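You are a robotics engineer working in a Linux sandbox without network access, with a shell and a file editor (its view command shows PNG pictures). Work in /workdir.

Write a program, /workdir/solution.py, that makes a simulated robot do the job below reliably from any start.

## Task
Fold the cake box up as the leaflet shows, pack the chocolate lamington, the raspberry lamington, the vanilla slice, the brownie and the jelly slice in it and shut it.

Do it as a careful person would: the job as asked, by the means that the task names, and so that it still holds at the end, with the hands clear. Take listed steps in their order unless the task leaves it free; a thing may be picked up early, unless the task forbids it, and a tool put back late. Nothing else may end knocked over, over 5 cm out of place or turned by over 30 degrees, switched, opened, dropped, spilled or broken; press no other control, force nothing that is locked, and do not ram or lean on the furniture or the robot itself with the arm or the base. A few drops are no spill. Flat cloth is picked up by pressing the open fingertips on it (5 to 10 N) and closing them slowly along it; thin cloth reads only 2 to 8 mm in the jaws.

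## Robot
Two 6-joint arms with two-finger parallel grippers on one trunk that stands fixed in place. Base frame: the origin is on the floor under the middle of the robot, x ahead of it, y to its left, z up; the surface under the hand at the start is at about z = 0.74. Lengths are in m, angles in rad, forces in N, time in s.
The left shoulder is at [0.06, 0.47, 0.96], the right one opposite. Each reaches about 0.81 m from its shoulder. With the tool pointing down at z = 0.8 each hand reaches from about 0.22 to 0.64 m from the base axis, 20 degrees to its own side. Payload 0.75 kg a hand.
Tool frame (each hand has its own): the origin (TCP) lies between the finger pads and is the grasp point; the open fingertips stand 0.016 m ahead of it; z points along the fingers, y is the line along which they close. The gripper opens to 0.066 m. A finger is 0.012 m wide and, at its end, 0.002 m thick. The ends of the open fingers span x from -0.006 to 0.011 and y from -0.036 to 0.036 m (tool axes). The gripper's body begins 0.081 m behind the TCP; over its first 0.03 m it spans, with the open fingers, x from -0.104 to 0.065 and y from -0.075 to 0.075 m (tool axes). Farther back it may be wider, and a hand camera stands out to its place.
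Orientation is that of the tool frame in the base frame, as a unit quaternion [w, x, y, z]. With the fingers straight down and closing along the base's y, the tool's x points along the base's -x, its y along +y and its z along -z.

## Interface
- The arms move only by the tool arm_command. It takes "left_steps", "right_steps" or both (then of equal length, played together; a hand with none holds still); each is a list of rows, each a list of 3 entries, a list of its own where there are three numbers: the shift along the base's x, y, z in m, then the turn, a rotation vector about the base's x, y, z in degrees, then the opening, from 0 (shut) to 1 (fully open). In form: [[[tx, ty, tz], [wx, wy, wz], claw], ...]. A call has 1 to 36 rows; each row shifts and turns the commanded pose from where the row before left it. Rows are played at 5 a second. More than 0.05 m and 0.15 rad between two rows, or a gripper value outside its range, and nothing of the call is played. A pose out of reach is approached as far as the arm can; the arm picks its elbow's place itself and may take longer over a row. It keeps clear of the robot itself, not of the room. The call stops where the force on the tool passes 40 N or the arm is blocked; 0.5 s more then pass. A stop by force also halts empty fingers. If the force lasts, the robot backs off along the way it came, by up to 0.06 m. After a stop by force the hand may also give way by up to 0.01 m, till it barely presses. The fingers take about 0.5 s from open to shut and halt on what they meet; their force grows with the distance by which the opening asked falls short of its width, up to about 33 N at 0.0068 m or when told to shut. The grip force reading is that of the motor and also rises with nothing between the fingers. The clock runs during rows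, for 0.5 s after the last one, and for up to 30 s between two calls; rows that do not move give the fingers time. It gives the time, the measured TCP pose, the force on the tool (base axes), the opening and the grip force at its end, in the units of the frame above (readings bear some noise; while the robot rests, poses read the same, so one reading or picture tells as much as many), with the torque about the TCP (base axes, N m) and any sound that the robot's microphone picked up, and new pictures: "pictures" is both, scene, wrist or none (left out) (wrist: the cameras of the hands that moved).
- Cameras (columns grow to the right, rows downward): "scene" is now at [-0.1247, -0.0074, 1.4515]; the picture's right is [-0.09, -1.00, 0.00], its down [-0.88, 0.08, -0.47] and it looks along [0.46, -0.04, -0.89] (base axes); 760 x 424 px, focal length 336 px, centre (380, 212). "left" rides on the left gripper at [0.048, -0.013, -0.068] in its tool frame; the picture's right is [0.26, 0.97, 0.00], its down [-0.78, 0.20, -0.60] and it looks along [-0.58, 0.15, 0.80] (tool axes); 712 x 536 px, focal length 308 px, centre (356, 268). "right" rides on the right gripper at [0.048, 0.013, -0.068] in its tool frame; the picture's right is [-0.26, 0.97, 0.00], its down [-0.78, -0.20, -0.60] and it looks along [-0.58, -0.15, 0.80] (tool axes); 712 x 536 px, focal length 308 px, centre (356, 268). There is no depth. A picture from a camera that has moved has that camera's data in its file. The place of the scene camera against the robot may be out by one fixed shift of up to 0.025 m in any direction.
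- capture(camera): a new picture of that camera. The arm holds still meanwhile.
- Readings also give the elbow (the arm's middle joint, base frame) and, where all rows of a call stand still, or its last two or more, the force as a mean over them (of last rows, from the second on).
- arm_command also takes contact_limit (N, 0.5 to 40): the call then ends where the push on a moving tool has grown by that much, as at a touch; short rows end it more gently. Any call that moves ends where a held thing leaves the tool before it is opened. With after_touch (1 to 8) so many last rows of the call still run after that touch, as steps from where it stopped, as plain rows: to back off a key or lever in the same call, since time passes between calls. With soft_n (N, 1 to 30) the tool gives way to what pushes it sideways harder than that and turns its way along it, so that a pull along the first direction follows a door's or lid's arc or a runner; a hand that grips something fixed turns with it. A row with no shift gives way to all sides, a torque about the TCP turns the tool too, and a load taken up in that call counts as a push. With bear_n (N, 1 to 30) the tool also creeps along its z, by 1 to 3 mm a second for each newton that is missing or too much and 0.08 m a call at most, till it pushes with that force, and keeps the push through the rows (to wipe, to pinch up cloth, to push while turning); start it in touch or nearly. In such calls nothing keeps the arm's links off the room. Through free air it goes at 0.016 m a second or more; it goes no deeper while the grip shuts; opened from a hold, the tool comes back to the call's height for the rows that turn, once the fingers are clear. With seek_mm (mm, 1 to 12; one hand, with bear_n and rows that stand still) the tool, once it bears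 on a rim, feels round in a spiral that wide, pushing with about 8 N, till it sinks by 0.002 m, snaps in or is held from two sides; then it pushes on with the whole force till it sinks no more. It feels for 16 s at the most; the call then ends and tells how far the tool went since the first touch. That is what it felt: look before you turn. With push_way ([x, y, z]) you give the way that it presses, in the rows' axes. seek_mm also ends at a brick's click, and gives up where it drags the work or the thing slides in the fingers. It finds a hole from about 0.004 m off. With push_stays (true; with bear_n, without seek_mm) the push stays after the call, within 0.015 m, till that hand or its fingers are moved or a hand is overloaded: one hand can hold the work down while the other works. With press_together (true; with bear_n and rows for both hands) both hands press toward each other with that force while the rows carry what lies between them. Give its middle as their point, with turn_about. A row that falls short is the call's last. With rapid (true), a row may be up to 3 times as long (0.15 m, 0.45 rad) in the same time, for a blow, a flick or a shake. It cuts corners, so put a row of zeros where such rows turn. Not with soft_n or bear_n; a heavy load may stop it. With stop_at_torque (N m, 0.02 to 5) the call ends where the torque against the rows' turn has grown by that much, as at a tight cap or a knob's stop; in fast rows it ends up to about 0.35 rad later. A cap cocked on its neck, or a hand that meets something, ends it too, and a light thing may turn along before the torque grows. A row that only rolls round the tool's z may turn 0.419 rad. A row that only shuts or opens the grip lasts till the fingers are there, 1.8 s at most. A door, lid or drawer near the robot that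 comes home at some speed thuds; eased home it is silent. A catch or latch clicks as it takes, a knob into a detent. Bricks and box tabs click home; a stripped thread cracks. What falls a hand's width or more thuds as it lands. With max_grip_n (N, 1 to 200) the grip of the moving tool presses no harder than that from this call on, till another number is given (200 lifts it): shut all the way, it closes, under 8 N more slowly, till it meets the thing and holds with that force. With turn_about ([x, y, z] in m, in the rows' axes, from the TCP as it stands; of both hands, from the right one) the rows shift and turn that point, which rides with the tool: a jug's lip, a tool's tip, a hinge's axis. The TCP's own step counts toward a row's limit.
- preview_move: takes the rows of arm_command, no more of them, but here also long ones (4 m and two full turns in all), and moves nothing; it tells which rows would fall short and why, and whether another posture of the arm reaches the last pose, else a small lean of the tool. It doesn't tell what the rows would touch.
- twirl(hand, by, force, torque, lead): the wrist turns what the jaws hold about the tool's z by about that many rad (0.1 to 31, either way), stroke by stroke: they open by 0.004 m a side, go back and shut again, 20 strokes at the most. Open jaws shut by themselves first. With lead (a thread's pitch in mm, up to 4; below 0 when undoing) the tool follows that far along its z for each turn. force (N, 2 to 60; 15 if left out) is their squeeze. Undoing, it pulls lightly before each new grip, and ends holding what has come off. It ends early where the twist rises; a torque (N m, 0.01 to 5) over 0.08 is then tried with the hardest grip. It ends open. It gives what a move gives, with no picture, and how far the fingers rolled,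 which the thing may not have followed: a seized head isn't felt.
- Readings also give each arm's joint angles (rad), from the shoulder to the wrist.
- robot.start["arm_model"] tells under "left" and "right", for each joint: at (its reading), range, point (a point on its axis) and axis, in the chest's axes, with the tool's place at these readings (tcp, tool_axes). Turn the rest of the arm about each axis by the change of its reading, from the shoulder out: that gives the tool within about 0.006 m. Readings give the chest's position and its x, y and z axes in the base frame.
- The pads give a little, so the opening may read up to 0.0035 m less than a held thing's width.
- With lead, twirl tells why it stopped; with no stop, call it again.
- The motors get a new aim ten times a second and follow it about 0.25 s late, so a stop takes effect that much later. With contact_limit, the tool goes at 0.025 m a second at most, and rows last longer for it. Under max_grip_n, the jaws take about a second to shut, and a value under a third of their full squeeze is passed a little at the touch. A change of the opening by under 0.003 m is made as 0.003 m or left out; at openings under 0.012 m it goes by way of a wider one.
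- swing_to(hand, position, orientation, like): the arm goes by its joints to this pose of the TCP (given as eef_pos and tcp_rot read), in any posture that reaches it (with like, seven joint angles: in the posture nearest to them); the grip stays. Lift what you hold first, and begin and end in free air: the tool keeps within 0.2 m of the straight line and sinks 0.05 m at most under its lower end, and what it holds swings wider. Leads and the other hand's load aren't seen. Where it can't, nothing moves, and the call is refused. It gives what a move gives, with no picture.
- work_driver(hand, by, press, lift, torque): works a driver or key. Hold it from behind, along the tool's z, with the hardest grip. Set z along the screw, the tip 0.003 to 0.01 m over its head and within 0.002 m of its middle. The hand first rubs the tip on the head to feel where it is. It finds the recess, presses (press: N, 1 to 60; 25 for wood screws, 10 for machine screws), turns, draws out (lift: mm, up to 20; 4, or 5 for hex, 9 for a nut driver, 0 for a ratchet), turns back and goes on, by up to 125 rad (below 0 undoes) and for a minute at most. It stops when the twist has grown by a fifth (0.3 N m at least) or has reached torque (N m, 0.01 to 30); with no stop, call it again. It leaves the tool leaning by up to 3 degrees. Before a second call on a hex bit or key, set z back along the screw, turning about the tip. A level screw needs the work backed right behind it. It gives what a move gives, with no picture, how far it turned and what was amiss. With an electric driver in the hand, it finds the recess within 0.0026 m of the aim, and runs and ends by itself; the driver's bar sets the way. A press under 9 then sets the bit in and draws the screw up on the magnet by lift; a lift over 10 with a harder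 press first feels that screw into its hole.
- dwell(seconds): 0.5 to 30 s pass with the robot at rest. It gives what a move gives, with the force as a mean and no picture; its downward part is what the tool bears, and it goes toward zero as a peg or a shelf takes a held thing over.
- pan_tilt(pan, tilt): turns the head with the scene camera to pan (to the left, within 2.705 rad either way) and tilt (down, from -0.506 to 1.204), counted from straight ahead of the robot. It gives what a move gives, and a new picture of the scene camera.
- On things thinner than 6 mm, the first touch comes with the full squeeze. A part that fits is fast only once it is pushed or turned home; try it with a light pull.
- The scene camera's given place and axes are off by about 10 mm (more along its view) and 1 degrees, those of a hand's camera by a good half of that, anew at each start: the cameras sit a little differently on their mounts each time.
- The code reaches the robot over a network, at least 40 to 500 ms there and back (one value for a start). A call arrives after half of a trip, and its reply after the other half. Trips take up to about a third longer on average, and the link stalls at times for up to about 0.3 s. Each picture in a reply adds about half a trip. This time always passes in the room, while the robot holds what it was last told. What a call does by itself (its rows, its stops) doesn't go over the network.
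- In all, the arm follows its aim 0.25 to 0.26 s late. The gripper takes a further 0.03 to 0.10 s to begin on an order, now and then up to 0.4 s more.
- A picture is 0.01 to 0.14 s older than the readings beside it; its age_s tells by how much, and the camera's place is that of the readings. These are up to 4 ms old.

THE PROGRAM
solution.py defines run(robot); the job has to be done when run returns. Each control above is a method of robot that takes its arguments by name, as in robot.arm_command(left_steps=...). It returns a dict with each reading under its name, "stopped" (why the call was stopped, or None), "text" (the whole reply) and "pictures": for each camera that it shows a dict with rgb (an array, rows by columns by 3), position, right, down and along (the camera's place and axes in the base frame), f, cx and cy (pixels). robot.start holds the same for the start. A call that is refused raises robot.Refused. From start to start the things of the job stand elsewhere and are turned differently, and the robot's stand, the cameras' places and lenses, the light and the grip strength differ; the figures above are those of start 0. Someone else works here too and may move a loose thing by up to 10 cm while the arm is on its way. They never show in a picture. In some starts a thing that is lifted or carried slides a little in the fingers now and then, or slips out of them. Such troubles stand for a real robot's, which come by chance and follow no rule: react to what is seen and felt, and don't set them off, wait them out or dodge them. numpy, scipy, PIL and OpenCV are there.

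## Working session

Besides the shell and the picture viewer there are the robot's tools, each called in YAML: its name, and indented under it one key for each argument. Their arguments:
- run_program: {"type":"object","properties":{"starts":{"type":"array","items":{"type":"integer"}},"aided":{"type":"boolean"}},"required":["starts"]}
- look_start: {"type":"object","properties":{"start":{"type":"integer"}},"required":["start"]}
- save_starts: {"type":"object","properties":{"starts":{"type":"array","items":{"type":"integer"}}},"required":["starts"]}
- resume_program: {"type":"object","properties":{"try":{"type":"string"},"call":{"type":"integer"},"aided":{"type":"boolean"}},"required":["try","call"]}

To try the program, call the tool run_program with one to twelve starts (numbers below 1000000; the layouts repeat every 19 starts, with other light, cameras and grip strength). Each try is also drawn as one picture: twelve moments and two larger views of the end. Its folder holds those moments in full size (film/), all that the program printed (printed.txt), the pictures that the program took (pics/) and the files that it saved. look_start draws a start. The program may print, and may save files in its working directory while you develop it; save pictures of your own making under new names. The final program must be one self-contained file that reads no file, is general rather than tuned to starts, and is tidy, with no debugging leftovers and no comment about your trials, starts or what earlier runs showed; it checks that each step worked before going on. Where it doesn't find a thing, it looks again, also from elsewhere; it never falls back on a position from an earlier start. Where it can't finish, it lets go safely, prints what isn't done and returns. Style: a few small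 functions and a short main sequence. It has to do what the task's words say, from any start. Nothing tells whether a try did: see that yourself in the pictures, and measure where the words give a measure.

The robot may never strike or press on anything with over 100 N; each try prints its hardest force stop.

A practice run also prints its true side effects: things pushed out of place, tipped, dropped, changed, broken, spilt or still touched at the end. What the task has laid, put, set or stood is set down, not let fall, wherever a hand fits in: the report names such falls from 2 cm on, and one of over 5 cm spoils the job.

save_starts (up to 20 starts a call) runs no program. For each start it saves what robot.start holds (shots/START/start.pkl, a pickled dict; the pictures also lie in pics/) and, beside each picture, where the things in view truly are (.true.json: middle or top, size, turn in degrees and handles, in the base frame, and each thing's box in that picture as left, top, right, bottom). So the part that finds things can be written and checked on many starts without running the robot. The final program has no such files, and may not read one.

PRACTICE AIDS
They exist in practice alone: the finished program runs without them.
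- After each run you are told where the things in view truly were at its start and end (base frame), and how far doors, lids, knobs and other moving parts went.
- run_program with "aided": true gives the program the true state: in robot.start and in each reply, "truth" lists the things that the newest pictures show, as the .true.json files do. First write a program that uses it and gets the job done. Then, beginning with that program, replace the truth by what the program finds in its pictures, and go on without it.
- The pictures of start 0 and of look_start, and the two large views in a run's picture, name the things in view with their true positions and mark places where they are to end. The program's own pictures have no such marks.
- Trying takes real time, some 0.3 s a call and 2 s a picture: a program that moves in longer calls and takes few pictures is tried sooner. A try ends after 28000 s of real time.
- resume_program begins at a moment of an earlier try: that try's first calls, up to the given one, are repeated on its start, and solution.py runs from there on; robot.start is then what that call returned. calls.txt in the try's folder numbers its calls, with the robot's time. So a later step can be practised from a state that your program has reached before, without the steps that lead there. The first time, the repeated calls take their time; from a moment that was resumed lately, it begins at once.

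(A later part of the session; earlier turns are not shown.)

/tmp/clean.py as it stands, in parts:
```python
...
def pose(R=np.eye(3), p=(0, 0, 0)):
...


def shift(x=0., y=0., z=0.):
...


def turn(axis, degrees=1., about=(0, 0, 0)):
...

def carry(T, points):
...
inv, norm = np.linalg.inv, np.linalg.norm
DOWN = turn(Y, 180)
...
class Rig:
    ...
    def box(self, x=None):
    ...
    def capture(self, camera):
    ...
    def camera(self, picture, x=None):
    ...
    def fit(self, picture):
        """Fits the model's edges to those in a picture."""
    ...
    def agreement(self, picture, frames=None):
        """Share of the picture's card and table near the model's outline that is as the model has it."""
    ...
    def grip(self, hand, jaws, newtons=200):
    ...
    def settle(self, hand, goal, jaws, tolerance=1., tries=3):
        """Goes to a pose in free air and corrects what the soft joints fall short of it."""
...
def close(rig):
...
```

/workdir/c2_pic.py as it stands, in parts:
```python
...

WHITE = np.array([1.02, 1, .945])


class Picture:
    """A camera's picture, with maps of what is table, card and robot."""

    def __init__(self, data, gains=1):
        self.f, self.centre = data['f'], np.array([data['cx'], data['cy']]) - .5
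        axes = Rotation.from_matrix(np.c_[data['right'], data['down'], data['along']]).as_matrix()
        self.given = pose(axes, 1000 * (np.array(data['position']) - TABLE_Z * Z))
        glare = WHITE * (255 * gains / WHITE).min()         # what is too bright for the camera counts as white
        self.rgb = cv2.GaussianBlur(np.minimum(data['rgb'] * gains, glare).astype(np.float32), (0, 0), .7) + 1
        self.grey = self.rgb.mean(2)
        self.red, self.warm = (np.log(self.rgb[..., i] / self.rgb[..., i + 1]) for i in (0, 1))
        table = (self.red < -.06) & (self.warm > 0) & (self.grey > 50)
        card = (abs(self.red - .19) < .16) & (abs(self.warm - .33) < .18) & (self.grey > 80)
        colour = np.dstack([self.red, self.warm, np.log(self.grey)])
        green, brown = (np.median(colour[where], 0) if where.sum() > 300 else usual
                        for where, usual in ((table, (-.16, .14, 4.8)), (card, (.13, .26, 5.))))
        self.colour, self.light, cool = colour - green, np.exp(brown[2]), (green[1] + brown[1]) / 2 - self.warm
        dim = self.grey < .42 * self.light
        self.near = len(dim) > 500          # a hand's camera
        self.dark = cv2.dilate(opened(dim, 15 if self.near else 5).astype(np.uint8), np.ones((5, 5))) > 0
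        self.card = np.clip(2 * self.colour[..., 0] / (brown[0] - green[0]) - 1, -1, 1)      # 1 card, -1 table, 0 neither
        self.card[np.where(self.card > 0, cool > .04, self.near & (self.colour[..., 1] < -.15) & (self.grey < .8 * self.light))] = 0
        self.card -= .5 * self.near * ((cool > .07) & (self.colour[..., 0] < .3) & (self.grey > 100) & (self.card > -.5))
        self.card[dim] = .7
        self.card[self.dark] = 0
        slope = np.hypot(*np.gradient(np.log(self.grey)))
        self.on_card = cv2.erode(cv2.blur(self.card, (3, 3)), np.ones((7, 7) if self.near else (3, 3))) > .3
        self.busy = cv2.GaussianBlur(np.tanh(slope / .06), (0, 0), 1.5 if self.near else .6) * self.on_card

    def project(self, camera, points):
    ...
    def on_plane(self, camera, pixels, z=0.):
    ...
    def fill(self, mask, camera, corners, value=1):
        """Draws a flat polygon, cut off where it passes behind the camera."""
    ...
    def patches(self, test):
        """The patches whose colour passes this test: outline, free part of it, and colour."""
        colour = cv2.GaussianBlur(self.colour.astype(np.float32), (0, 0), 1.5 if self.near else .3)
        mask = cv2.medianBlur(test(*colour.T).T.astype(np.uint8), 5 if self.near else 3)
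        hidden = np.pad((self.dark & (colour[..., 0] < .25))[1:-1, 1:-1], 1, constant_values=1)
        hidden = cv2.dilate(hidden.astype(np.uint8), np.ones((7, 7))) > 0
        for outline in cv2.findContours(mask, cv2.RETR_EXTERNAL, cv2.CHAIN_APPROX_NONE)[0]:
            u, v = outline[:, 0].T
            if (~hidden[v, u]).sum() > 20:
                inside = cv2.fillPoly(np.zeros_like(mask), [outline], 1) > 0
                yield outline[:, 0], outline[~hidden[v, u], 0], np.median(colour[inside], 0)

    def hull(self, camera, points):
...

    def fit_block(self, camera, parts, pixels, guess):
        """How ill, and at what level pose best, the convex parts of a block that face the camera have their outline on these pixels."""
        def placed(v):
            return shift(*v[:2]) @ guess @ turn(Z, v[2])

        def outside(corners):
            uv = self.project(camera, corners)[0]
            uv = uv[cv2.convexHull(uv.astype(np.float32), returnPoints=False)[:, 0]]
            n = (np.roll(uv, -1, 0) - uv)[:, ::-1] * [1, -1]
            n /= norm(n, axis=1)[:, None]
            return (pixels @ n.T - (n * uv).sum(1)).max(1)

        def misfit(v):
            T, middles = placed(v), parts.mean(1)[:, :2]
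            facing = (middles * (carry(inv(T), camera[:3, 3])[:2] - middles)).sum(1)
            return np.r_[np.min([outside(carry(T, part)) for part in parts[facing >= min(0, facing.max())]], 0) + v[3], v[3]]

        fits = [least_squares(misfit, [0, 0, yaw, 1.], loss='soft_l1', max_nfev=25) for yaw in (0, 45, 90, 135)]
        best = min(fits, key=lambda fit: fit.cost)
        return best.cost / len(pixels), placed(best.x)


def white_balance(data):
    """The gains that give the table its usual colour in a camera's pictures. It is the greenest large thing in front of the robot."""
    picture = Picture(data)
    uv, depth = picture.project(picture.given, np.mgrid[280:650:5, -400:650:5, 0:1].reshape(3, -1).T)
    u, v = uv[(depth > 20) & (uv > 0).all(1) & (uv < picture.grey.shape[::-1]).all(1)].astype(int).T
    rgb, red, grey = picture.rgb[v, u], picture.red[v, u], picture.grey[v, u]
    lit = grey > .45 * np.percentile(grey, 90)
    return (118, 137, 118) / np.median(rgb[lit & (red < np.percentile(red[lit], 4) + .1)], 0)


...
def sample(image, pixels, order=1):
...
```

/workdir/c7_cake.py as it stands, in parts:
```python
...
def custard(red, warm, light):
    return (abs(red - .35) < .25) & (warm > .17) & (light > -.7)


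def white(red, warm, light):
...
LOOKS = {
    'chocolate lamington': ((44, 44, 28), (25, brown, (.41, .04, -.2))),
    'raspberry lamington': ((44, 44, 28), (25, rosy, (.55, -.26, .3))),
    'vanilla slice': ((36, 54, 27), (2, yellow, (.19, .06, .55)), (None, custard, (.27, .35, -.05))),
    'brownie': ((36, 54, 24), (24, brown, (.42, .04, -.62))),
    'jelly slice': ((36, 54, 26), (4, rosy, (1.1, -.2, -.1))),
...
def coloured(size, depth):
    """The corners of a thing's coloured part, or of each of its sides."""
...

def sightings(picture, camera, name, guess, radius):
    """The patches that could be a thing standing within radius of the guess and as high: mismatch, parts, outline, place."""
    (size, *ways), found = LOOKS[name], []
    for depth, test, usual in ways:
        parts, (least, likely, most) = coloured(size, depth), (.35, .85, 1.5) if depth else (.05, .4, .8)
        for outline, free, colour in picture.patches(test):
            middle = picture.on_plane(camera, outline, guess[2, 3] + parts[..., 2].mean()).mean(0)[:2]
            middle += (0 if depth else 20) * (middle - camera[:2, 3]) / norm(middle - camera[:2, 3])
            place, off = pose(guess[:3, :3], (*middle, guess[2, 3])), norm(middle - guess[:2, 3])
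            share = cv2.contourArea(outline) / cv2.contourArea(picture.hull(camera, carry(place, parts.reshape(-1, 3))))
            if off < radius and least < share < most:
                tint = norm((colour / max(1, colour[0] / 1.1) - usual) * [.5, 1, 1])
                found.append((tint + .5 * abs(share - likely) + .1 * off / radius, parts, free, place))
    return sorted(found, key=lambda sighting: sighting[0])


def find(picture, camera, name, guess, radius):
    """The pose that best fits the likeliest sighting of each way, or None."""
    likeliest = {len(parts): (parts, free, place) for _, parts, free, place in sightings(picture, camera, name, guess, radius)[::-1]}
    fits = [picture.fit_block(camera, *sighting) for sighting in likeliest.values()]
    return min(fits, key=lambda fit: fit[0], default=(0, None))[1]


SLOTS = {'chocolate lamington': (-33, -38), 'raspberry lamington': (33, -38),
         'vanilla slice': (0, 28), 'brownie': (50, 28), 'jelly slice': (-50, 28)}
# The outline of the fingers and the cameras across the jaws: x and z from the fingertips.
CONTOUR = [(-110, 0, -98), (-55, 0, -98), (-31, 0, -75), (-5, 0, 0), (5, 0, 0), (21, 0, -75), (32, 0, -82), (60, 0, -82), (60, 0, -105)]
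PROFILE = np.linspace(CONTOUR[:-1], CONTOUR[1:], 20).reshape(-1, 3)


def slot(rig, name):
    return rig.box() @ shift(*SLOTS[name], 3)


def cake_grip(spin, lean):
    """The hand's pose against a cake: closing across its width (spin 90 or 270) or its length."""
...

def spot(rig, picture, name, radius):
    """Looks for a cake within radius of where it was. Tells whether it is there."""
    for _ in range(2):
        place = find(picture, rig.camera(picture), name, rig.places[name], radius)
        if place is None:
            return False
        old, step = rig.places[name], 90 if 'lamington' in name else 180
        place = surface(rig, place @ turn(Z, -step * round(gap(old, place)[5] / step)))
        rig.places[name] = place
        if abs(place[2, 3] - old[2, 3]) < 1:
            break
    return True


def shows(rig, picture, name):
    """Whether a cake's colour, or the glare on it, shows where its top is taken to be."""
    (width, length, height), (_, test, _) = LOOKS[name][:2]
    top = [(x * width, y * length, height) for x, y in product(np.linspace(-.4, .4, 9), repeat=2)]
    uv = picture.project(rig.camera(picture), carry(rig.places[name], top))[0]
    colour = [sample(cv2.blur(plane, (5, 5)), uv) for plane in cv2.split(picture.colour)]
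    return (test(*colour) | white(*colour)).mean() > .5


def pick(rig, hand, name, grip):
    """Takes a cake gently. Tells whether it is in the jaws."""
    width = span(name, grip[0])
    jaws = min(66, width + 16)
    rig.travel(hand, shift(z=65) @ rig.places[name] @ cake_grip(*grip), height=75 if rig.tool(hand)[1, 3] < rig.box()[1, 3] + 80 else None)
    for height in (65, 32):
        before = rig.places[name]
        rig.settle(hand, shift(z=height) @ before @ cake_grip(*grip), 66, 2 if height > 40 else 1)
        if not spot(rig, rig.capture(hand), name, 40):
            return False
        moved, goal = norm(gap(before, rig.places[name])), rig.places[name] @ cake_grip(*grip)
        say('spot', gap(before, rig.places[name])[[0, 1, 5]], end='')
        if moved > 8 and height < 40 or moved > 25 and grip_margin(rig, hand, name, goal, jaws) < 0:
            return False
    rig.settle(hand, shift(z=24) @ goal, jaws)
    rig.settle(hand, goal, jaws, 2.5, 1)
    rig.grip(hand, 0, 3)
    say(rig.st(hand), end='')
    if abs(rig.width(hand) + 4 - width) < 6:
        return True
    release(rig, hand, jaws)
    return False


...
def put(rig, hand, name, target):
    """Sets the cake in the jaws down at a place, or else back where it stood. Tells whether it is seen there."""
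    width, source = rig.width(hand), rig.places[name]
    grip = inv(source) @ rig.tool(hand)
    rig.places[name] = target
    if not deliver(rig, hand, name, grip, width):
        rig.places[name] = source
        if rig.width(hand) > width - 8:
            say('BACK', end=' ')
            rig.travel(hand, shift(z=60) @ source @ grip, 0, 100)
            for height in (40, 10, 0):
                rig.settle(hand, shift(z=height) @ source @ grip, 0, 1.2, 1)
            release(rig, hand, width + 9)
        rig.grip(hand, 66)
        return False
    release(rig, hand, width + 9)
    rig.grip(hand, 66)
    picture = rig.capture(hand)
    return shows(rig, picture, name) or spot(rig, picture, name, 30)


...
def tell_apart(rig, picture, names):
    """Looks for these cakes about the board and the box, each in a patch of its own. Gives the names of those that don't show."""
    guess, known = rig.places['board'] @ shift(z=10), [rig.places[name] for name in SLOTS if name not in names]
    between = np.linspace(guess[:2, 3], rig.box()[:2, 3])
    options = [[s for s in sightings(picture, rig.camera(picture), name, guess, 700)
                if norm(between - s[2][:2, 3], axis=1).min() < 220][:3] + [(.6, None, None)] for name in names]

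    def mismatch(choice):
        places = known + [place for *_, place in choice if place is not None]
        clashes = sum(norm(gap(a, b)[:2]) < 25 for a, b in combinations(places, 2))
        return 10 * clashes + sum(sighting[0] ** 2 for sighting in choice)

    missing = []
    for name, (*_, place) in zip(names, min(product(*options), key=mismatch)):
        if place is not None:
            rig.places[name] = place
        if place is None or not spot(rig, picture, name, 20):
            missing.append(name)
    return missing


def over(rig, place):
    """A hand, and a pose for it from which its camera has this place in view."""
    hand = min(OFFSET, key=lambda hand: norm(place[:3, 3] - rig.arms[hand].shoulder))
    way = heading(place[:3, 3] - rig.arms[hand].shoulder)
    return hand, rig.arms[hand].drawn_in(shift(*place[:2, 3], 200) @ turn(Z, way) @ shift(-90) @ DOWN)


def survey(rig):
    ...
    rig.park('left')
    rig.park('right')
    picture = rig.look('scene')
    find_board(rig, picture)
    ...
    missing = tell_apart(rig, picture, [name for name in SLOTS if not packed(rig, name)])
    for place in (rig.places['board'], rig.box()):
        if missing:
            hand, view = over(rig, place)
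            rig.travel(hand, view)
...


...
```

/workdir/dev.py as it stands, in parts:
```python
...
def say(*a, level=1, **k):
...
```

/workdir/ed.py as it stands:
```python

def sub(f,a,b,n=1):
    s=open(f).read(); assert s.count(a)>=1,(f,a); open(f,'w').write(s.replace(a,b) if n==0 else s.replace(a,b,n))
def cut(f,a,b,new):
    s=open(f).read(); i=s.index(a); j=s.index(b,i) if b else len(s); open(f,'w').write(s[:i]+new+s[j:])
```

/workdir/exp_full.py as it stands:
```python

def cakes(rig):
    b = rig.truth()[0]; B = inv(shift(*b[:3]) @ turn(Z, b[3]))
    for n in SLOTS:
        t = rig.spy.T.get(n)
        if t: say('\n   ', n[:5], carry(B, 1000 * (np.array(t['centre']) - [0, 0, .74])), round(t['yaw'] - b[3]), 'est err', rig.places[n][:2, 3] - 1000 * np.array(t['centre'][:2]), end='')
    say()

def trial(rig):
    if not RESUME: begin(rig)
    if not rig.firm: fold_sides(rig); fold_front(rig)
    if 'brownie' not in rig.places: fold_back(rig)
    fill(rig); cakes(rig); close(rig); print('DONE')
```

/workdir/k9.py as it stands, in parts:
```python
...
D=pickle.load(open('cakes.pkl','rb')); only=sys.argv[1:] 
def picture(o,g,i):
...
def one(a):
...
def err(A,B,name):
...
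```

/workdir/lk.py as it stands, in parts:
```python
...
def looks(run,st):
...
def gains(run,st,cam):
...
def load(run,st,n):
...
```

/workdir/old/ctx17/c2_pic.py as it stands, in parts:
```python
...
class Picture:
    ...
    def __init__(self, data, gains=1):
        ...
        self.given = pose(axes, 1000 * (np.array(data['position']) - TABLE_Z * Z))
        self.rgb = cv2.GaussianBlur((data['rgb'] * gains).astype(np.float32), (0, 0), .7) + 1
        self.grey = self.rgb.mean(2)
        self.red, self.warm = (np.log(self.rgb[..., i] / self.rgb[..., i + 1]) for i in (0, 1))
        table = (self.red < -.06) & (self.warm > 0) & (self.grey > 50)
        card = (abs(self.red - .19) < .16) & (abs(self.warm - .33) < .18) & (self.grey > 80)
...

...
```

View /workdir/a.png

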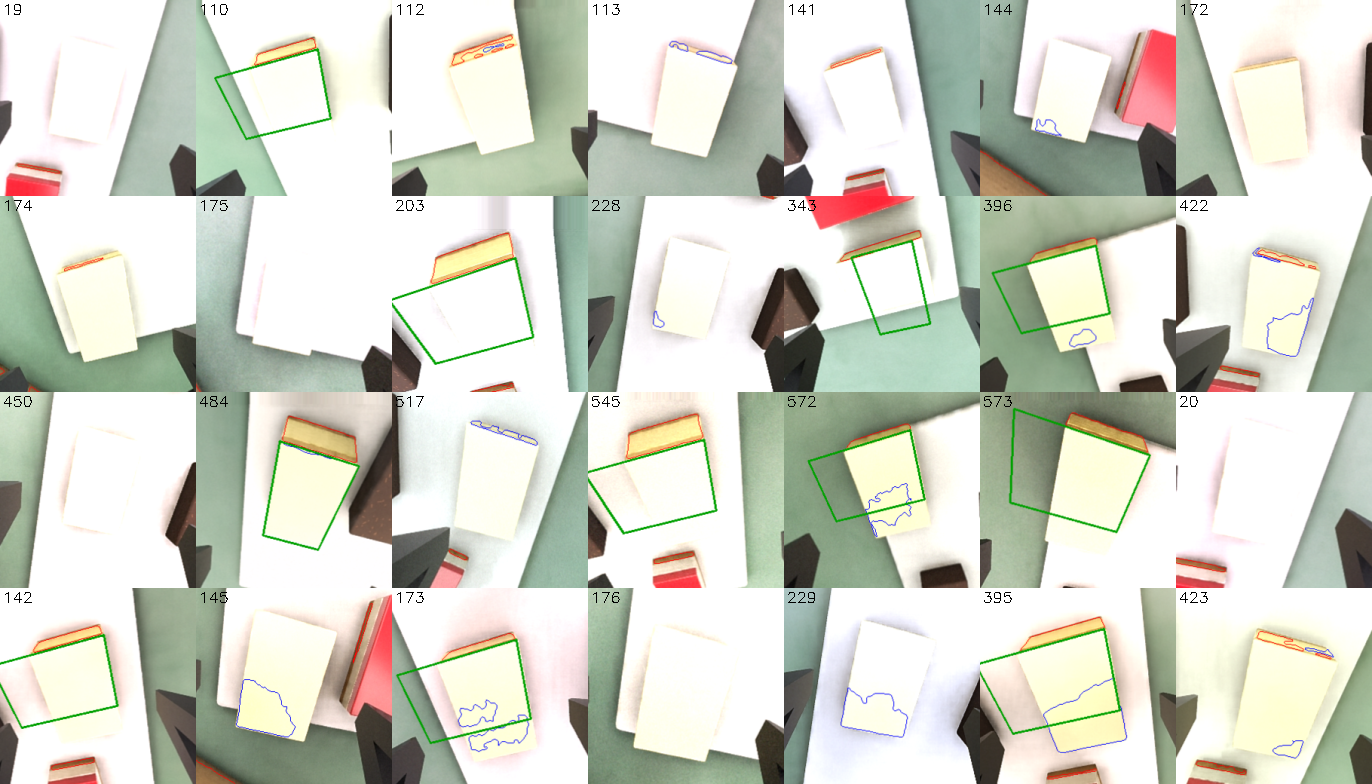

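```bash
cd /workdir; PYTHONPATH=/workdir python3 - <<'E'
from ed import *
sub('c7_cake.py', "return (abs(red - .35) < .25) & (warm > .17) & (light > -.7)", "return (abs(red - .36) < .24) & (warm > np.interp(light, (0, .15), (.17, .07))) & (light > -.7)")
cut('c7_cake.py', "def sightings(", "SLOTS = {", '''def sightings(picture, camera, name, guess, radius):
    """The patches that could be a thing standing within radius of the guess and as high: mismatch, parts, outlines, place."""
    (size, *ways), found = LOOKS[name], []
    for depth, test, usual in ways:
        parts, (least, likely, most) = coloured(size, depth), (.35, .85, 1.5) if depth else (.12, .4, .8)
        for outline, free, colour in picture.patches(test):
            middle = picture.on_plane(camera, outline, guess[2, 3] + parts[..., 2].mean()).mean(0)[:2]
            middle += (0 if depth else 20) * (middle - camera[:2, 3]) / norm(middle - camera[:2, 3])
            place, off = pose(guess[:3, :3], (*middle, guess[2, 3])), norm(middle - guess[:2, 3])
            share = cv2.contourArea(outline) / cv2.contourArea(picture.hull(camera, carry(place, parts.reshape(-1, 3))))
            if off < radius and least < share < most:
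                tint = norm((colour / max(1, colour[0] / 1.1) - usual) * [.5, 1, 1])
                found.append((tint + .5 * abs(share - likely) + .1 * off / radius, parts, outline, free, place))
    return sorted(found, key=lambda sighting: sighting[0])


def shows(picture, camera, name, place):
    """Whether a cake's colour, or the glare on it, shows where its top would be."""
    (width, length, height), (_, test, _) = LOOKS[name][:2]
    top = [(x * width, y * length, height) for x, y in product(np.linspace(-.4, .4, 9), repeat=2)]
    uv = picture.project(camera, carry(place, top))[0]
    colour = [sample(cv2.blur(plane, (5, 5)), uv) for plane in cv2.split(picture.colour)]
    return (test(*colour) | white(*colour)).mean() > .5


def find(picture, camera, name, guess, radius, worst=np.inf):
    """The pose that fits the likeliest sighting of either way best, or None."""
    likeliest = {len(sighting[1]): sighting[1:] for sighting in sightings(picture, camera, name, guess, radius)[::-1]}
    fits = [(*picture.fit_block(camera, *sighting), count) for count, sighting in likeliest.items()]
    fits = [(flaw, place) for flaw, place, count in fits if flaw < worst and (count == 1 or shows(picture, camera, name, place))]
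    global LAST; LAST = [round(f[0], 2) for f in fits]
    return min(fits, key=lambda fit: fit[0], default=(0, None))[1]


''')
cut('c7_cake.py', "def shows(rig, picture, name):", "def pick(", "")
sub('c7_cake.py', "return shows(rig, picture, name) or", "return shows(picture, rig.camera(picture), name, rig.places[name]) or")
cut('c2_pic.py', "    def fit_block(", "def white_balance", '''    def fit_block(self, camera, parts, outline, free, guess):
        """Fits a level block, of whose convex parts those show that face the camera, to a patch. Gives the fit's flaw and the pose."""
        def placed(v):
            return shift(*v[:2]) @ guess @ turn(Z, v[2])

        def hulls(v):
            T, middles = placed(v), parts.mean(1)[:, :2]
            facing = (middles * (carry(inv(T), camera[:3, 3])[:2] - middles)).sum(1)
            shown = self.project(camera, np.array([carry(T, part) for part in parts[facing >= min(0, facing.max())]]))[0]
            return [uv[cv2.convexHull(uv.astype(np.float32), returnPoints=False)[:, 0]] for uv in shown]

        def outside(hull):
            n = (np.roll(hull, -1, 0) - hull)[:, ::-1] * [1, -1]
            n /= norm(n, axis=1)[:, None]
            return (free @ n.T - (n * hull).sum(1)).max(1)

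        def flaw(fit):
            share = cv2.contourArea(outline) / sum(cv2.contourArea(hull.astype(np.float32)) for hull in hulls(fit.x))
            return 2 * fit.cost / len(free) / np.sqrt(len(outline)) + max(0, len(free) / len(outline) - share)

        fits = [least_squares(lambda v: np.r_[np.min([outside(hull) for hull in hulls(v)], 0) + v[3], v[3]],
                              [0, 0, yaw, 1.], loss='soft_l1', max_nfev=25) for yaw in (0, 45, 90, 135)]
        return min(map(flaw, fits)), placed(min(fits, key=flaw).x)


''')
E
cat > k13.py <<'E'
from k9 import *
ref=pickle.load(open('ref.pkl','rb'))
def two(a):
    import lk
    R=one(a); return R,min(find.__globals__['LAST'],default=None)
with Pool(2) as P:
  for name in SLOTS:
    for kinds in (('scene',),('high','low')):
        A=[(i,g) for i,o in enumerate(D) if o['name']==name and o['kind'] in kinds and ref[i] is not None for g in ((0,.85,.8,.75,.66) if name[0]=='v' else (0,.7))]
        R=P.map(two,A); good=[];bd=[]
        for (i,g),(T,f) in zip(A,R):
            if T is None: continue
            e=err(T,ref[i],name); (bd if e[0]>(10 if kinds==('scene',) else 4) or e[1]>(15 if kinds==('scene',) else 7) else good).append((f,i,g,round(e[0]),round(e[1])))
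        print(name[:5],kinds[0],len(A),'good',len(good),np.percentile([g[0] for g in good],[50,90,97,100]).round(2).tolist(),'bad',[tuple(float(x) if j in (0,2) else int(x) for j,x in enumerate(b)) for b in sorted(bd)][:14])
E
time python3 k13.py
```

```text
choco scene 76 good 76 [0.34, 0.39, 0.4, 0.41] bad []
choco high 92 good 92 [0.26, 0.42, 0.44, 0.49] bad []
raspb scene 74 good 74 [0.25, 0.37, 0.5, 0.81] bad []
raspb high 92 good 90 [0.16, 0.28, 0.34, 0.64] bad [(0.24, 482, 0.0, 4, 5), (0.26, 482, 0.7, 4, 5)]
vanil scene 180 good 111 [0.32, 0.43, 0.47, 0.5] bad [(0.07, 356, 0.0, 13, 87), (0.09, 252, 0.0, 12, 88), (0.11, 247, 0.0, 12, 89), (0.12, 361, 0.0, 21, 87), (0.16, 65, 0.0, 11, 83), (0.16, 380, 0.0, 11, 84), (0.16, 385, 0.0, 11, 86), (0.18, 70, 0.0, 10, 83), (0.19, 327, 0.8, 10, 83), (0.19, 332, 0.85, 10, 81), (0.21, 327, 0.75, 10, 83), (0.21, 332, 0.8, 10, 82), (0.21, 556, 0.0, 10, 87), (0.22, 65, 0.8, 10, 83)]
vanil high 330 good 199 [0.06, 0.15, 0.41, 1.05] bad [(0.02, 573, 0.0, 12, 89), (0.04, 52, 0.85, 11, 88), (0.07, 484, 0.8, 14, 89), (0.07, 484, 0.85, 14, 89), (0.08, 484, 0.0, 14, 89), (0.09, 484, 0.75, 14, 89), (0.13, 484, 0.66, 14, 89), (0.31, 113, 0.85, 4, 0), (0.32, 344, 0.85, 13, 90), (0.33, 344, 0.75, 13, 90), (0.35, 344, 0.8, 13, 90), (0.38, 173, 0.8, 4, 1), (0.42, 228, 0.85, 5, 0), (0.47, 111, 0.75, 13, 90)]
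brown scene 76 good 72 [0.37, 0.53, 0.55, 0.55] bad [(0.04, 328, 0.0, 20, 88), (0.04, 328, 0.7, 20, 88), (0.05, 333, 0.0, 21, 89), (0.05, 333, 0.7, 21, 89)]
brown high 162 good 161 [0.09, 0.13, 0.19, 0.22] bad [(0.11, 293, 0.7, 14, 88)]
jelly scene 76 good 76 [0.13, 0.25, 0.3, 0.31] bad []
jelly high 100 good 100 [0.06, 0.14, 0.56, 0.87] bad []
real	1m5.649s
user	1m59.440s
sys	0m6.974s
```

```bash
cd /workdir; PYTHONPATH=/workdir python3 - <<'E'
from ed import *
cut('c2_pic.py', "        def flaw(fit):", "        fits = [least", '''        def flaw(fit):
            """The area between the two outlines and that of the block which the patch leaves bare, as a share of the patch's."""
            area = cv2.contourArea(outline)
            block = sum(cv2.contourArea(hull.astype(np.float32)) for hull in hulls(fit.x)) - fit.x[3] * len(outline)
            return (abs(fit.fun).mean() * len(outline) + max(0, block * len(free) / len(outline) - area) / 2) / area

''')
E
time python3 k13.py
```

```text
choco scene 76 good 76 [0.12, 0.17, 0.18, 0.19] bad []
choco high 92 good 92 [0.06, 0.12, 0.16, 0.18] bad []
raspb scene 74 good 74 [0.1, 0.16, 0.27, 0.58] bad []
raspb high 92 good 90 [0.04, 0.06, 0.07, 0.35] bad [(0.04, 482, 0.0, 4, 5), (0.05, 482, 0.7, 4, 5)]
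vanil scene 180 good 167 [0.23, 0.32, 0.36, 0.45] bad []
vanil high 330 good 201 [0.03, 0.08, 0.18, 0.76] bad [(0.06, 484, 0.66, 14, 89), (0.07, 484, 0.75, 14, 89), (0.08, 484, 0.0, 14, 89), (0.08, 484, 0.8, 14, 89), (0.08, 484, 0.85, 14, 89), (0.14, 113, 0.85, 4, 0), (0.16, 173, 0.8, 4, 1), (0.19, 228, 0.85, 5, 0), (0.25, 344, 0.85, 13, 90), (0.26, 344, 0.8, 13, 90), (0.27, 344, 0.75, 13, 90), (0.32, 518, 0.8, 10, 33), (0.34, 203, 0.75, 12, 90), (0.34, 203, 0.8, 12, 90)]
brown scene 76 good 76 [0.13, 0.24, 0.27, 0.28] bad []
brown high 162 good 160 [0.02, 0.04, 0.05, 0.07] bad [(0.06, 293, 0.0, 16, 87), (0.06, 293, 0.7, 14, 88)]
jelly scene 76 good 76 [0.09, 0.12, 0.15, 0.15] bad []
jelly high 100 good 100 [0.02, 0.05, 0.25, 0.64] bad []
real	1m5.030s
user	1m57.968s
sys	0m6.869s
```

```bash
cd /workdir; PYTHONPATH=/workdir python3 - <<'E'
from ed import *
sub('c7_cake.py', '''    global LAST; LAST = [round(f[0], 2) for f in fits]
''', '')
sub('c7_cake.py', 'def find(picture, camera, name, guess, radius, worst=np.inf):', 'def find(picture, camera, name, guess, radius, worst=1.):')
sub('c7_cake.py', '''def spot(rig, picture, name, radius):''', '''def spot(rig, picture, name, radius, worst=1.):''')
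sub('c7_cake.py', '''name, rig.places[name], radius)
        if place is None:''', '''name, rig.places[name], radius, worst)
        if place is None:''')
sub('c7_cake.py', '''def pick(rig, hand, name, grip):''', '''def sight(rig, hand, name, grip, height):
    """Looks at a cake from above its grip; if that is not clear, from farther back, where a side of it shows."""
    for view, worst in ((shift(z=height) @ cake_grip(*grip), .14), (shift(z=65) @ cake_grip(grip[0], 0) @ shift(35), .35)):
        rig.settle(hand, rig.places[name] @ view, 66, 2 if height > 40 else 1)
        if spot(rig, rig.capture(hand), name, 40, worst):
            return True
        say('unclear', end=' ')
    return False


def pick(rig, hand, name, grip):''')
sub('c7_cake.py', '''        rig.settle(hand, shift(z=height) @ before @ cake_grip(*grip), 66, 2 if height > 40 else 1)
        if not spot(rig, rig.capture(hand), name, 40):
''', '''        if not sight(rig, hand, name, grip, height):
''')
sub('c7_cake.py', '''def over(rig, place):
    """A hand, and a pose for it from which its camera has this place in view."""''', '''def over(rig, place, aside):
    """A hand, and a pose for it from which its camera has this place in view; so far aside, toward the robot."""''')
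sub('c7_cake.py', '''@ shift(-90) @ DOWN)''', '''@ shift(-90, aside * np.sign(way)) @ DOWN)''')
sub('c7_cake.py', '''    for place in (rig.places['board'], rig.box()):
        if missing:
            hand, view = over(rig, place)''', '''    for place, aside in ((rig.places['board'], 0), (rig.places['board'], 80), (rig.box(), 0)):
        if missing:
            hand, view = over(rig, place, aside)''')
E
cat > k14.py <<'E'
from k9 import *
ref=pickle.load(open('ref.pkl','rb'))
for i in (484,293,482): print(i,D[i]['name'],'new',err(one((i,0)),D[i]['true'],D[i]['name']),'old',err(ref[i],D[i]['true'],D[i]['name']))
E
python3 k14.py; time python3 k5.py; cat t13.py | head -30
```

```text
484 vanilla slice new (np.float64(6.538855652586805), np.float64(89.87075160076492)) old (np.float64(16.692576729568035), np.float64(1.179854458907684))
293 brownie new (np.float64(5.8587992444320784), np.float64(89.16826644970735)) old (np.float64(10.885662930437833), np.float64(2.166732348583821))
482 raspberry lamington new (np.float64(7.819687333719217), np.float64(0.8939734797698833)) old (np.float64(10.833320541108403), np.float64(5.9868250984744975))
from lk import *
from multiprocessing import Pool
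def one(a):
    run,st=a; am,L,S=looks(run,st); out=[]
    for i,l in enumerate(L):
        if l['file'] is None or i+1>=len(L) or l['n']-1 not in S or i%2: continue
        try:
            rig,p,a,b=load(run,st,l['n'])
            nxt=pickle.loads(S[l['n']])['state']; rig.x=nxt['x']; rig.mount=nxt['mount']
        except Exception as e: continue
        q=Picture({**l['now']['pictures'][l['camera']],'rgb':p.raw}); q.name=p.name
        out.append((run,st,l['n'],rig.agreement(q),rig.agreement(p),p.near))
    return out
if __name__=='__main__':
    R=np.array(sum(Pool(2).map(one,[(67,s) for s in (6,19,22,26,28,29,31,33,34,37)]+[(70,s) for s in (13,2,39,42,43,46,49,54,55,44,45)]),[]))
    for near in (0,1):
        A=R[R[:,5]==near]; print(len(A),np.percentile(A[:,3],[1,3,10,50]).round(3).tolist(),np.percentile(A[:,4],[1,3,10,50]).round(3).tolist())
    print('worse',[(int(r[0]),int(r[1]),int(r[2]),round(r[3],2),round(r[4],2)) for r in R.tolist() if r[4]<r[3]-.04])
    print('better',[(int(r[0]),int(r[1]),int(r[2]),round(r[3],2),round(r[4],2)) for r in R.tolist() if r[4]>r[3]+.04])multiprocessing.pool.RemoteTraceback: 
"""
Traceback (most recent call last):
  File "/workdir/k5.py", line 14, in one
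    miss=tell_apart(rig,p,list(SLOTS))
  File "<string>", line 1704, in tell_apart
IndexError: index 3 is out of bounds for axis 1 with size 2
"""

The above exception was the direct cause of the following exception:

Traceback (most recent call last):
  File "/workdir/k5.py", line 19, in <module>
    with Pool(2) as P: res=P.map(one,sorted(map(int,os.listdir('shots'))))
                           ~~~~~^^^^^^^^^^^^^^^^^^^^^^^^^^^^^^^^^^^^^^^^^^
IndexError: index 3 is out of bounds for axis 1 with size 2

real	0m2.259s
user	0m3.991s
sys	0m0.139s
```

```bash
cd /workdir; sed -i 's/if norm(between - s\[2\]\[:2, 3\], axis=1)/if norm(between - s[-1][:2, 3], axis=1)/' c7_cake.py; time python3 k5.py; mkdir -p /tmp/o; cp old/ctx17/*.py /tmp/o/; cat v0.py
```

```text
[0.872, 0.925, 0.983]
1001 13  WRONG:raspb miss:jelly
1018 11  miss:brown
1026 0  BOX [ 24.4 -22.6  -1.6] 0.99
1056 11  no board
1062 17  BOX [-11.1 -31.6  -1.1] 0.99
1076 12  BOX [-28.9  -8.4  -0.2] 0.98
1082 18  BOX [-40.4   8.2  -0.2] 0.98
import glob,pickle,json,sys
exec(''.join(open(f).read() for f in sorted(glob.glob('/workdir/c[0-9]_*.py'))))
np.set_printoptions(precision=2, suppress=True, linewidth=200)
def shot(n,cam):
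    S=pickle.load(open(f'shots/{n}/start.pkl','rb')); T=json.load(open(f'shots/{n}/pics/000_{cam}.true.json')); T=T if isinstance(T,list) else T.get('things',T)
    p=Picture(S['pictures'][cam]); p.name=cam
    return S,p,{t['name']:t for t in T}
real	0m44.166s
user	1m24.857s
sys	0m0.951s
```

```bash
cd /workdir; cat > t14.py <<'E'
from lk import *
from multiprocessing import Pool
ns={}; exec(open('old/ctx17/c1_geo.py').read()+open('old/ctx17/c2_pic.py').read(),ns); Old=ns['Picture']
def one(a):
    run,st=a; am,L,S=looks(run,st); out=[]
    for i,l in enumerate(L):
        if l['file'] is None or i+1>=len(L) or l['n']-1 not in S or l['n'] not in S or i%2: continue
        try:
            rig,p,a,b=load(run,st,l['n'])
            nxt=pickle.loads(S[l['n']])['state']; rig.x=nxt['x']; rig.mount=nxt['mount']
        except Exception as e: continue
        q=Old({**l['now']['pictures'][l['camera']],'rgb':p.raw},nxt['gains'][p.name]); q.name=p.name
        out.append((run,st,l['n'],rig.agreement(q),rig.agreement(p),p.near,abs(gains(run,st,p.name)-nxt['gains'][p.name]).max()))
    return out
if __name__=='__main__':
    R=np.array(sum(Pool(2).map(one,[(77,s) for s in (38,1096,1030,1064,1072)]+[(80,s) for s in (2015,2018,2020,2023,2032)]),[]))
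    print(R[:,6].max())
    for near in (0,1):
        A=R[R[:,5]==near]; print(len(A),np.percentile(A[:,3],[1,3,10,50]).round(3).tolist(),np.percentile(A[:,4],[1,3,10,50]).round(3).tolist())
    print('worse',[(int(r[0]),int(r[1]),int(r[2]),round(r[3],2),round(r[4],2)) for r in R.tolist() if r[4]<r[3]-.02])
    print('better',[(int(r[0]),int(r[1]),int(r[2]),round(r[3],2),round(r[4],2)) for r in R.tolist() if r[4]>r[3]+.02])
E
time python3 t14.py; python3 - <<'E'
import cv2,numpy as np
cv2.imwrite('a.png',np.vstack([np.hstack([cv2.imread(f'shots/{n}/pics/000_scene.png')[20:260,120:600] for n in (1001,1018,1056)])]))
E
```

```text
0.0010484783304913758
181 [-0.106, 0.137, 0.751, 0.964] [-0.106, 0.137, 0.751, 0.964]
496 [0.778, 0.862, 0.917, 0.968] [0.778, 0.854, 0.916, 0.968]
worse [(77, 1064, 677, 0.86, 0.83), (80, 2015, 586, 0.94, 0.91), (80, 2015, 648, 0.94, 0.85)]
better []
real	0m34.084s
user	0m55.252s
sys	0m2.179s
```

View /workdir/a.png

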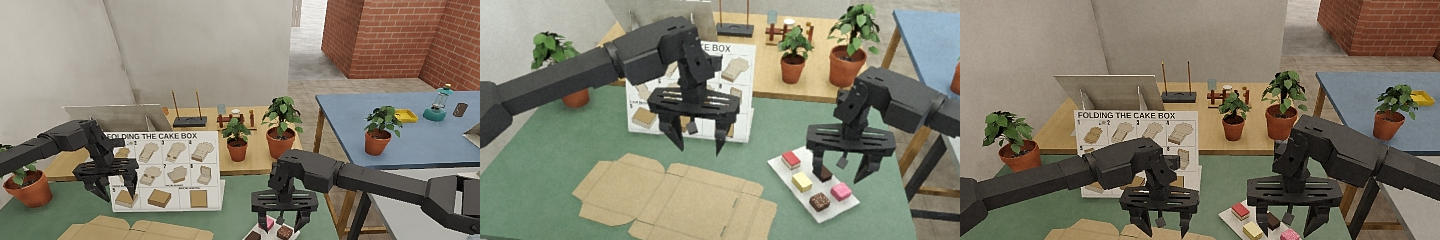

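```bash
cd /workdir; PYTHONPATH=/workdir python3 - <<'E'
from ed import *
cut('c2_pic.py', "        glare = WHITE", "        table = (self.red", '''        self.rgb = cv2.GaussianBlur((data['rgb'] * gains).astype(np.float32), (0, 0), .7) + 1
        colour, self.grey = colours(self.rgb), self.rgb.mean(2)
        self.red, self.warm = colour[..., 0], colour[..., 1]
''')
sub('c2_pic.py', """        colour = np.dstack([self.red, self.warm, np.log(self.grey)])
""", "")
sub('c2_pic.py', """        dim = self.grey < .42""", """        self.tint = colours(np.minimum(self.rgb, WHITE * (255 * gains / WHITE).min())) - green     # with glare made white
        dim = self.grey < .42""")
sub('c2_pic.py', """WHITE = np.array([1.02, 1, .945])

""", """WHITE = np.array([1.02, 1, .945])


def colours(rgb):
    \"\"\"How red, how warm and how light each pixel is.\"\"\"
    return np.log(np.dstack([rgb[..., :2] / rgb[..., 1:], rgb.mean(2)]))

""")
sub('c2_pic.py', "colour = cv2.GaussianBlur(self.colour.astype(", "colour = cv2.GaussianBlur(self.tint.astype(")
sub('c7_cake.py', "cv2.split(picture.colour)", "cv2.split(picture.tint)")
E
sed -n 1,40p c2_pic.py; python3 t14.py; python3 k9.py crvbj "[0,.75]"; cat > exp.py <<'E'
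def trial(rig):
    fill(rig); cakes(rig); close(rig); print('DONE')
E
python3 mk.py 80 2018 432
```

```text
# ---------------------------------------------------------------- pictures

WHITE = np.array([1.02, 1, .945])


def colours(rgb):
    """How red, how warm and how light each pixel is."""
    return np.log(np.dstack([rgb[..., :2] / rgb[..., 1:], rgb.mean(2)]))


class Picture:
    """A camera's picture, with maps of what is table, card and robot."""

    def __init__(self, data, gains=1):
        self.f, self.centre = data['f'], np.array([data['cx'], data['cy']]) - .5
        axes = Rotation.from_matrix(np.c_[data['right'], data['down'], data['along']]).as_matrix()
        self.given = pose(axes, 1000 * (np.array(data['position']) - TABLE_Z * Z))
        self.rgb = cv2.GaussianBlur((data['rgb'] * gains).astype(np.float32), (0, 0), .7) + 1
        colour, self.grey = colours(self.rgb), self.rgb.mean(2)
        self.red, self.warm = colour[..., 0], colour[..., 1]
        table = (self.red < -.06) & (self.warm > 0) & (self.grey > 50)
        card = (abs(self.red - .19) < .16) & (abs(self.warm - .33) < .18) & (self.grey > 80)
        green, brown = (np.median(colour[where], 0) if where.sum() > 300 else usual
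                        for where, usual in ((table, (-.16, .14, 4.8)), (card, (.13, .26, 5.))))
        self.colour, self.light, cool = colour - green, np.exp(brown[2]), (green[1] + brown[1]) / 2 - self.warm
        self.tint = colours(np.minimum(self.rgb, WHITE * (255 * gains / WHITE).min())) - green     # with glare made white
        dim = self.grey < .42 * self.light
        self.near = len(dim) > 500          # a hand's camera
        self.dark = cv2.dilate(opened(dim, 15 if self.near else 5).astype(np.uint8), np.ones((5, 5))) > 0
        self.card = np.clip(2 * self.colour[..., 0] / (brown[0] - green[0]) - 1, -1, 1)      # 1 card, -1 table, 0 neither
        self.card[np.where(self.card > 0, cool > .04, self.near & (self.colour[..., 1] < -.15) & (self.grey < .8 * self.light))] = 0
        self.card -= .5 * self.near * ((cool > .07) & (self.colour[..., 0] < .3) & (self.grey > 100) & (self.card > -.5))
        self.card[dim] = .7
        self.card[self.dark] = 0
        slope = np.hypot(*np.gradient(np.log(self.grey)))
        self.on_card = cv2.erode(cv2.blur(self.card, (3, 3)), np.ones((7, 7) if self.near else (3, 3))) > .3
        self.busy = cv2.GaussianBlur(np.tanh(slope / .06), (0, 0), 1.5 if self.near else .6) * self.on_card

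    def project(self, camera, points):
0.0
181 [-0.106, 0.137, 0.751, 0.964] [-0.106, 0.137, 0.751, 0.964]
496 [0.778, 0.862, 0.917, 0.968] [0.778, 0.862, 0.917, 0.968]
worse []
better []
0 choco scene n38 miss0 bad0 0.0/0 | high n24 miss0 bad0 0.0/0 | low n22 miss0 bad0 0.0/0 | box n17 miss0 bad0 0.0/0
0 raspb scene n37 miss0 bad0 1.3/2 | high n25 miss0 bad0 0.2/0 | low n21 miss0 bad1 0.2/0 | box n20 miss0 bad0 0.0/0
0 vanil scene n36 miss0 bad0 0.1/0 | high n38 miss0 bad1 0.0/0 | low n28 miss0 bad0 0.0/0 | box n20 miss0 bad0 0.0/0
0 brown scene n38 miss0 bad0 0.0/0 | high n47 miss0 bad0 0.0/0 | low n34 miss0 bad1 0.0/0 | box n11 miss0 bad0 0.0/0
0 jelly scene n38 miss0 bad0 0.1/1 | high n26 miss0 bad0 0.0/0 | low n24 miss0 bad0 0.0/0 | box n20 miss0 bad0 0.0/0
0.75 choco scene n38 miss0 bad0 0.3/1 | high n24 miss0 bad0 0.2/0 | low n22 miss0 bad0 0.1/0 | box n17 miss0 bad0 0.1/0
0.75 raspb scene n37 miss0 bad0 1.1/3 | high n25 miss0 bad0 0.2/0 | low n21 miss0 bad1 0.2/0 | box n20 miss0 bad0 0.2/0
0.75 vanil scene n36 miss4 bad0 2.7/2 | high n38 miss22 bad3 0.7/1 | low n28 miss9 bad3 2.3/1 | box n20 miss13 bad1 0.7/1
0.75 brown scene n38 miss0 bad0 0.3/1 | high n47 miss0 bad0 0.2/0 | low n34 miss0 bad1 0.1/0 | box n11 miss0 bad0 0.2/0
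0.75 jelly scene n38 miss0 bad0 0.7/1 | high n26 miss0 bad0 0.1/0 | low n24 miss0 bad0 0.1/0 | box n20 miss0 bad0 0.0/0
runs/080_start2018
```

resume_program:
  try: "080_start2018"
  call: 432
  aided: true

```text
start 2018: the program crashed; ended at 1199 s after 246 calls; force stops 1, the hardest at 40 N; side effects: none; picture: runs/081_start2018/film.png
truly, at the start (base frame, m): cake box middle [0.328, 0.269, 0.741], turned 0.0 degrees; chocolate lamington middle [0.514, -0.019, 0.764], turned 176.0 degrees; cake box inside top [0.328, 0.271, 0.743], turned 0.0 degrees; raspberry lamington middle [0.437, -0.014, 0.764], turned 176.0 degrees; vanilla slice middle [0.508, -0.104, 0.763], turned 176.0 degrees; brownie middle [0.431, -0.099, 0.762], turned 176.0 degrees; jelly slice middle [0.478, -0.192, 0.763], turned 176.0 degrees; cake box front wall middle [0.328, 0.146, 0.741], turned to -0.0 degrees (shut 90.0, open 0.0); cake box right front ear middle [0.446, 0.146, 0.741], turned to -0.0 degrees (shut 90.0, open 0.0); cake box wall top middle [0.328, 0.116, 0.741], turned to -0.0 degrees (shut 90.0, open 0.0); cake box right side middle [0.446, 0.269, 0.741], turned to 0.0 degrees (shut 90.0, open 0.0); cake box inner wall middle [0.328, 0.086, 0.741], turned to -0.0 degrees (shut 90.0, open 0.0); cake box left front ear middle [0.21, 0.146, 0.741], turned to -0.0 degrees (shut 90.0, open 0.0); cake box left side middle [0.21, 0.269, 0.741], turned to 0.0 degrees (shut 90.0, open 0.0); cake box back wall middle [0.328, 0.392, 0.741], turned to -0.0 degrees (shut 90.0, open 0.0); cake box right back ear middle [0.446, 0.392, 0.741], turned to 0.0 degrees (shut 90.0, open 0.0)
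truly, at the end (base frame, m): cake box middle [0.361, 0.246, 0.741], turned -2.0 degrees; chocolate lamington middle [0.329, 0.205, 0.757], turned 179.0 degrees; cake box inside top [0.361, 0.247, 0.743], turned -2.0 degrees; raspberry lamington middle [0.389, 0.206, 0.757], turned 179.0 degrees; vanilla slice middle [0.364, 0.272, 0.756], turned -180.0 degrees; brownie middle [0.41, 0.272, 0.755], turned -179.0 degrees; jelly slice middle [0.313, 0.272, 0.756], turned 179.0 degrees; cake box left side middle [0.269, 0.249, 0.768], turned to 89.0 degrees (shut 90.0, open 0.0); cake box left back ear middle [0.302, 0.344, 0.769], turned to 83.5 degrees (shut 90.0, open 0.0); cake box back wall middle [0.365, 0.367, 0.751], turned to 19.8 degrees (shut 90.0, open 0.0); cake box wall top middle [0.358, 0.152, 0.795], turned to 88.0 degrees (shut 90.0, open 0.0); cake box front wall middle [0.358, 0.149, 0.768], turned to 89.5 degrees (shut 90.0, open 0.0); cake box right side middle [0.453, 0.242, 0.768], turned to 89.1 degrees (shut 90.0, open 0.0); cake box left lid wing middle [0.286, 0.479, 0.809], turned to 100.1 degrees (shut 90.0, open 0.0); cake box lid middle [0.369, 0.479, 0.788], turned to -1.5 degrees (shut 90.0, open 0.0); cake box right lid wing middle [0.452, 0.473, 0.809], turned to 100.8 degrees (shut 90.0, open 0.0)
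truly, parts that move: cake box front wall turns from 90 (shut) to 0 (open) degrees: -0 at the start, -0.2 to 92.3 on the way, 89.5 at the end; cake box right front ear turns from 90 (shut) to 0 (open) degrees: -0 at the start, -12.6 to 133.8 on the way, 89.6 at the end; cake box wall top turns from 90 (shut) to 0 (open) degrees: -0 at the start, -0 to 89 on the way, 88 at the end; cake box right side turns from 90 (shut) to 0 (open) degrees: 0 at the start, 0 to 141.2 on the way, 89.1 at the end; cake box inner wall turns from 90 (shut) to 0 (open) degrees: -0 at the start, -0 to 108.4 on the way, 91.3 at the end; cake box left front ear turns from 90 (shut) to 0 (open) degrees: -0 at the start, -14.9 to 134.9 on the way, 89.6 at the end; cake box left side turns from 90 (shut) to 0 (open) degrees: 0 at the start, -0.3 to 140.9 on the way, 89 at the end; cake box back wall turns from 90 (shut) to 0 (open) degrees: -0 at the start, -2.8 to 89.3 on the way, 19.8 at the end
20:03:07
RS=89 LS=89 RFE=90 LFE=90 RBE=82 LBE=84 FW=90 WT=88 IW=91 BW=20 FL=57 RW=101 LW=100 real 306 cpu 31 calls 678
Traceback (most recent call last):
  File "solution.py", line 2173, in run
    try: trial(rig)
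         ~~~~~^^^^^
  File "solution.py", line 2178, in trial
    fill(rig); cakes(rig); close(rig); print('DONE')
               ^^^^^
NameError: name 'cakes' is not defined. Did you mean: 'take'?
```

```bash
cd /workdir; cp exp_full.py exp.py; cp c[0-9]_*.py old/ctx17/; grep -o "STEP [a-z_]* () [0-9]*\|pack [a-z]* [a-z]* [a-z]* ([-0-9, ]*)\|unclear\|spot \[[^]]*\]\|BACK" runs/081_start2018/log.txt | tr '\n' ' '; echo; for d in runs/080_start*; do echo -n "${d#*start} "; grep -o "rock  \[[0-9]*\]([^F]*F[-0-9,]*\|heard: click[, a-z]*\|press  \[[0-9]*\]([^F]*F[-0-9,]*" $d/log.txt | sed 's/  \[[0-9]*\]//' | tr '\n' ' '; echo; done
```

```text
STEP make_ready () 432 STEP pack_next () 448 pack chocolate lamington left (270, 35) spot [ 6.3  0.6 -3.1] spot [ 0.6  1.2 -0.9] STEP pack_next () 482 pack raspberry lamington left (270, 12) spot [ 4.   0.1 -2.6] spot [ 0.2  0.1 -0.4] STEP pack_next () 511 pack vanilla slice right (270, -12) unclear spot [ 7.6  1.2 -0.5] unclear spot [0.3 0.4 0.2] STEP pack_next () 552 pack vanilla slice left (90, 0) spot [-2.7 -2.8 -0.1] spot [-0.3  0.  -0.1] STEP pack_next () 579 spot [ 3.8 -0.2 -4.2] spot [-0.2 -0.4 -0. ] STEP pack_next () 612 pack jelly slice right (270, -12) spot [10.6 -1.4  0.2] unclear spot [-0.2  2.3 -0.2] STEP pack_next () 648 pack jelly slice left (90, 0) spot [-2.8 -3.9 -0.7] spot [-0.4 -0.3  0. ] 
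2015 rock(-10,-81,16 w11 g34 F5,-6,8 heard: click, click rock(-10,-83,15 w16 g34 F4,-4,7 press(-11,-75,54 w66 g0 F5,-3,27 
2016 rock(0,-73,18 w12 g30 F2,3,17 heard: click, click rock(0,-74,17 w16 g30 F6,-0,9 press(-1,-66,55 w66 g0 F4,-0,22 
2017 rock(-5,-82,17 w11 g33 F4,-2,9 heard: click, click rock(-5,-83,16 w15 g33 F5,-3,6 press(-6,-76,55 w66 g2 F2,-2,25 
2018 rock(-9,-80,14 w11 g23 F5,-3,9 heard: click, click rock(-9,-82,13 w16 g23 F4,-4,4 press(-10,-72,55 w65 g0 F4,-4,22 
2019 heard: click, click rock(-5,-77,13 w11 g34 F1,-2,9 press(-6,-73,55 w65 g0 F3,0,20 
2020 rock(-7,-76,14 w11 g33 F3,-0,7 heard: click, click rock(-7,-78,14 w16 g33 F4,-2,8 press(-9,-70,55 w66 g1 F6,-4,24 
2023 rock(-7,-81,16 w11 g33 F4,-1,11 heard: click, click rock(-7,-83,15 w16 g33 F5,-4,6 press(-7,-76,57 w66 g0 F-0,3,25 
2024 rock(-8,-79,10 w12 g22 F3,-2,8 heard: click, click rock(-8,-81,11 w17 g22 F4,-4,6 press(-10,-73,55 w66 g0 F3,1,21 
2026 heard: click, click rock(-3,-77,16 w12 g24 F3,1,14 press(-3,-71,56 w66 g0 F4,-2,24 
2028 heard: click, click rock(-6,-82,17 w11 g34 F4,-4,8 press(-7,-77,56 w65 g0 F1,0,24 
2029 rock(-5,-74,10 w12 g22 F5,-3,3 rock(-5,-76,11 w17 g22 F3,-3,5 rock(-3,-76,13 w21 g22 F1,-3,7 rock(-2,-77,15 w23 g22 F0,-3,8 press(-0,-65,57 w66 g0 F-2,2,15 press(-0,-64,56 w66 g0 F-2,5,33 
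2032 rock(-8,-80,14 w12 g24 F4,-2,7 rock(-7,-82,14 w16 g24 F4,-2,6 rock(-7,-83,15 w20 g24 F-0,-1,9 heard: click, click rock(-6,-84,16 w22 g24 F-1,-2,9 press(-7,-74,55 w65 g0 F4,-2,22 
```

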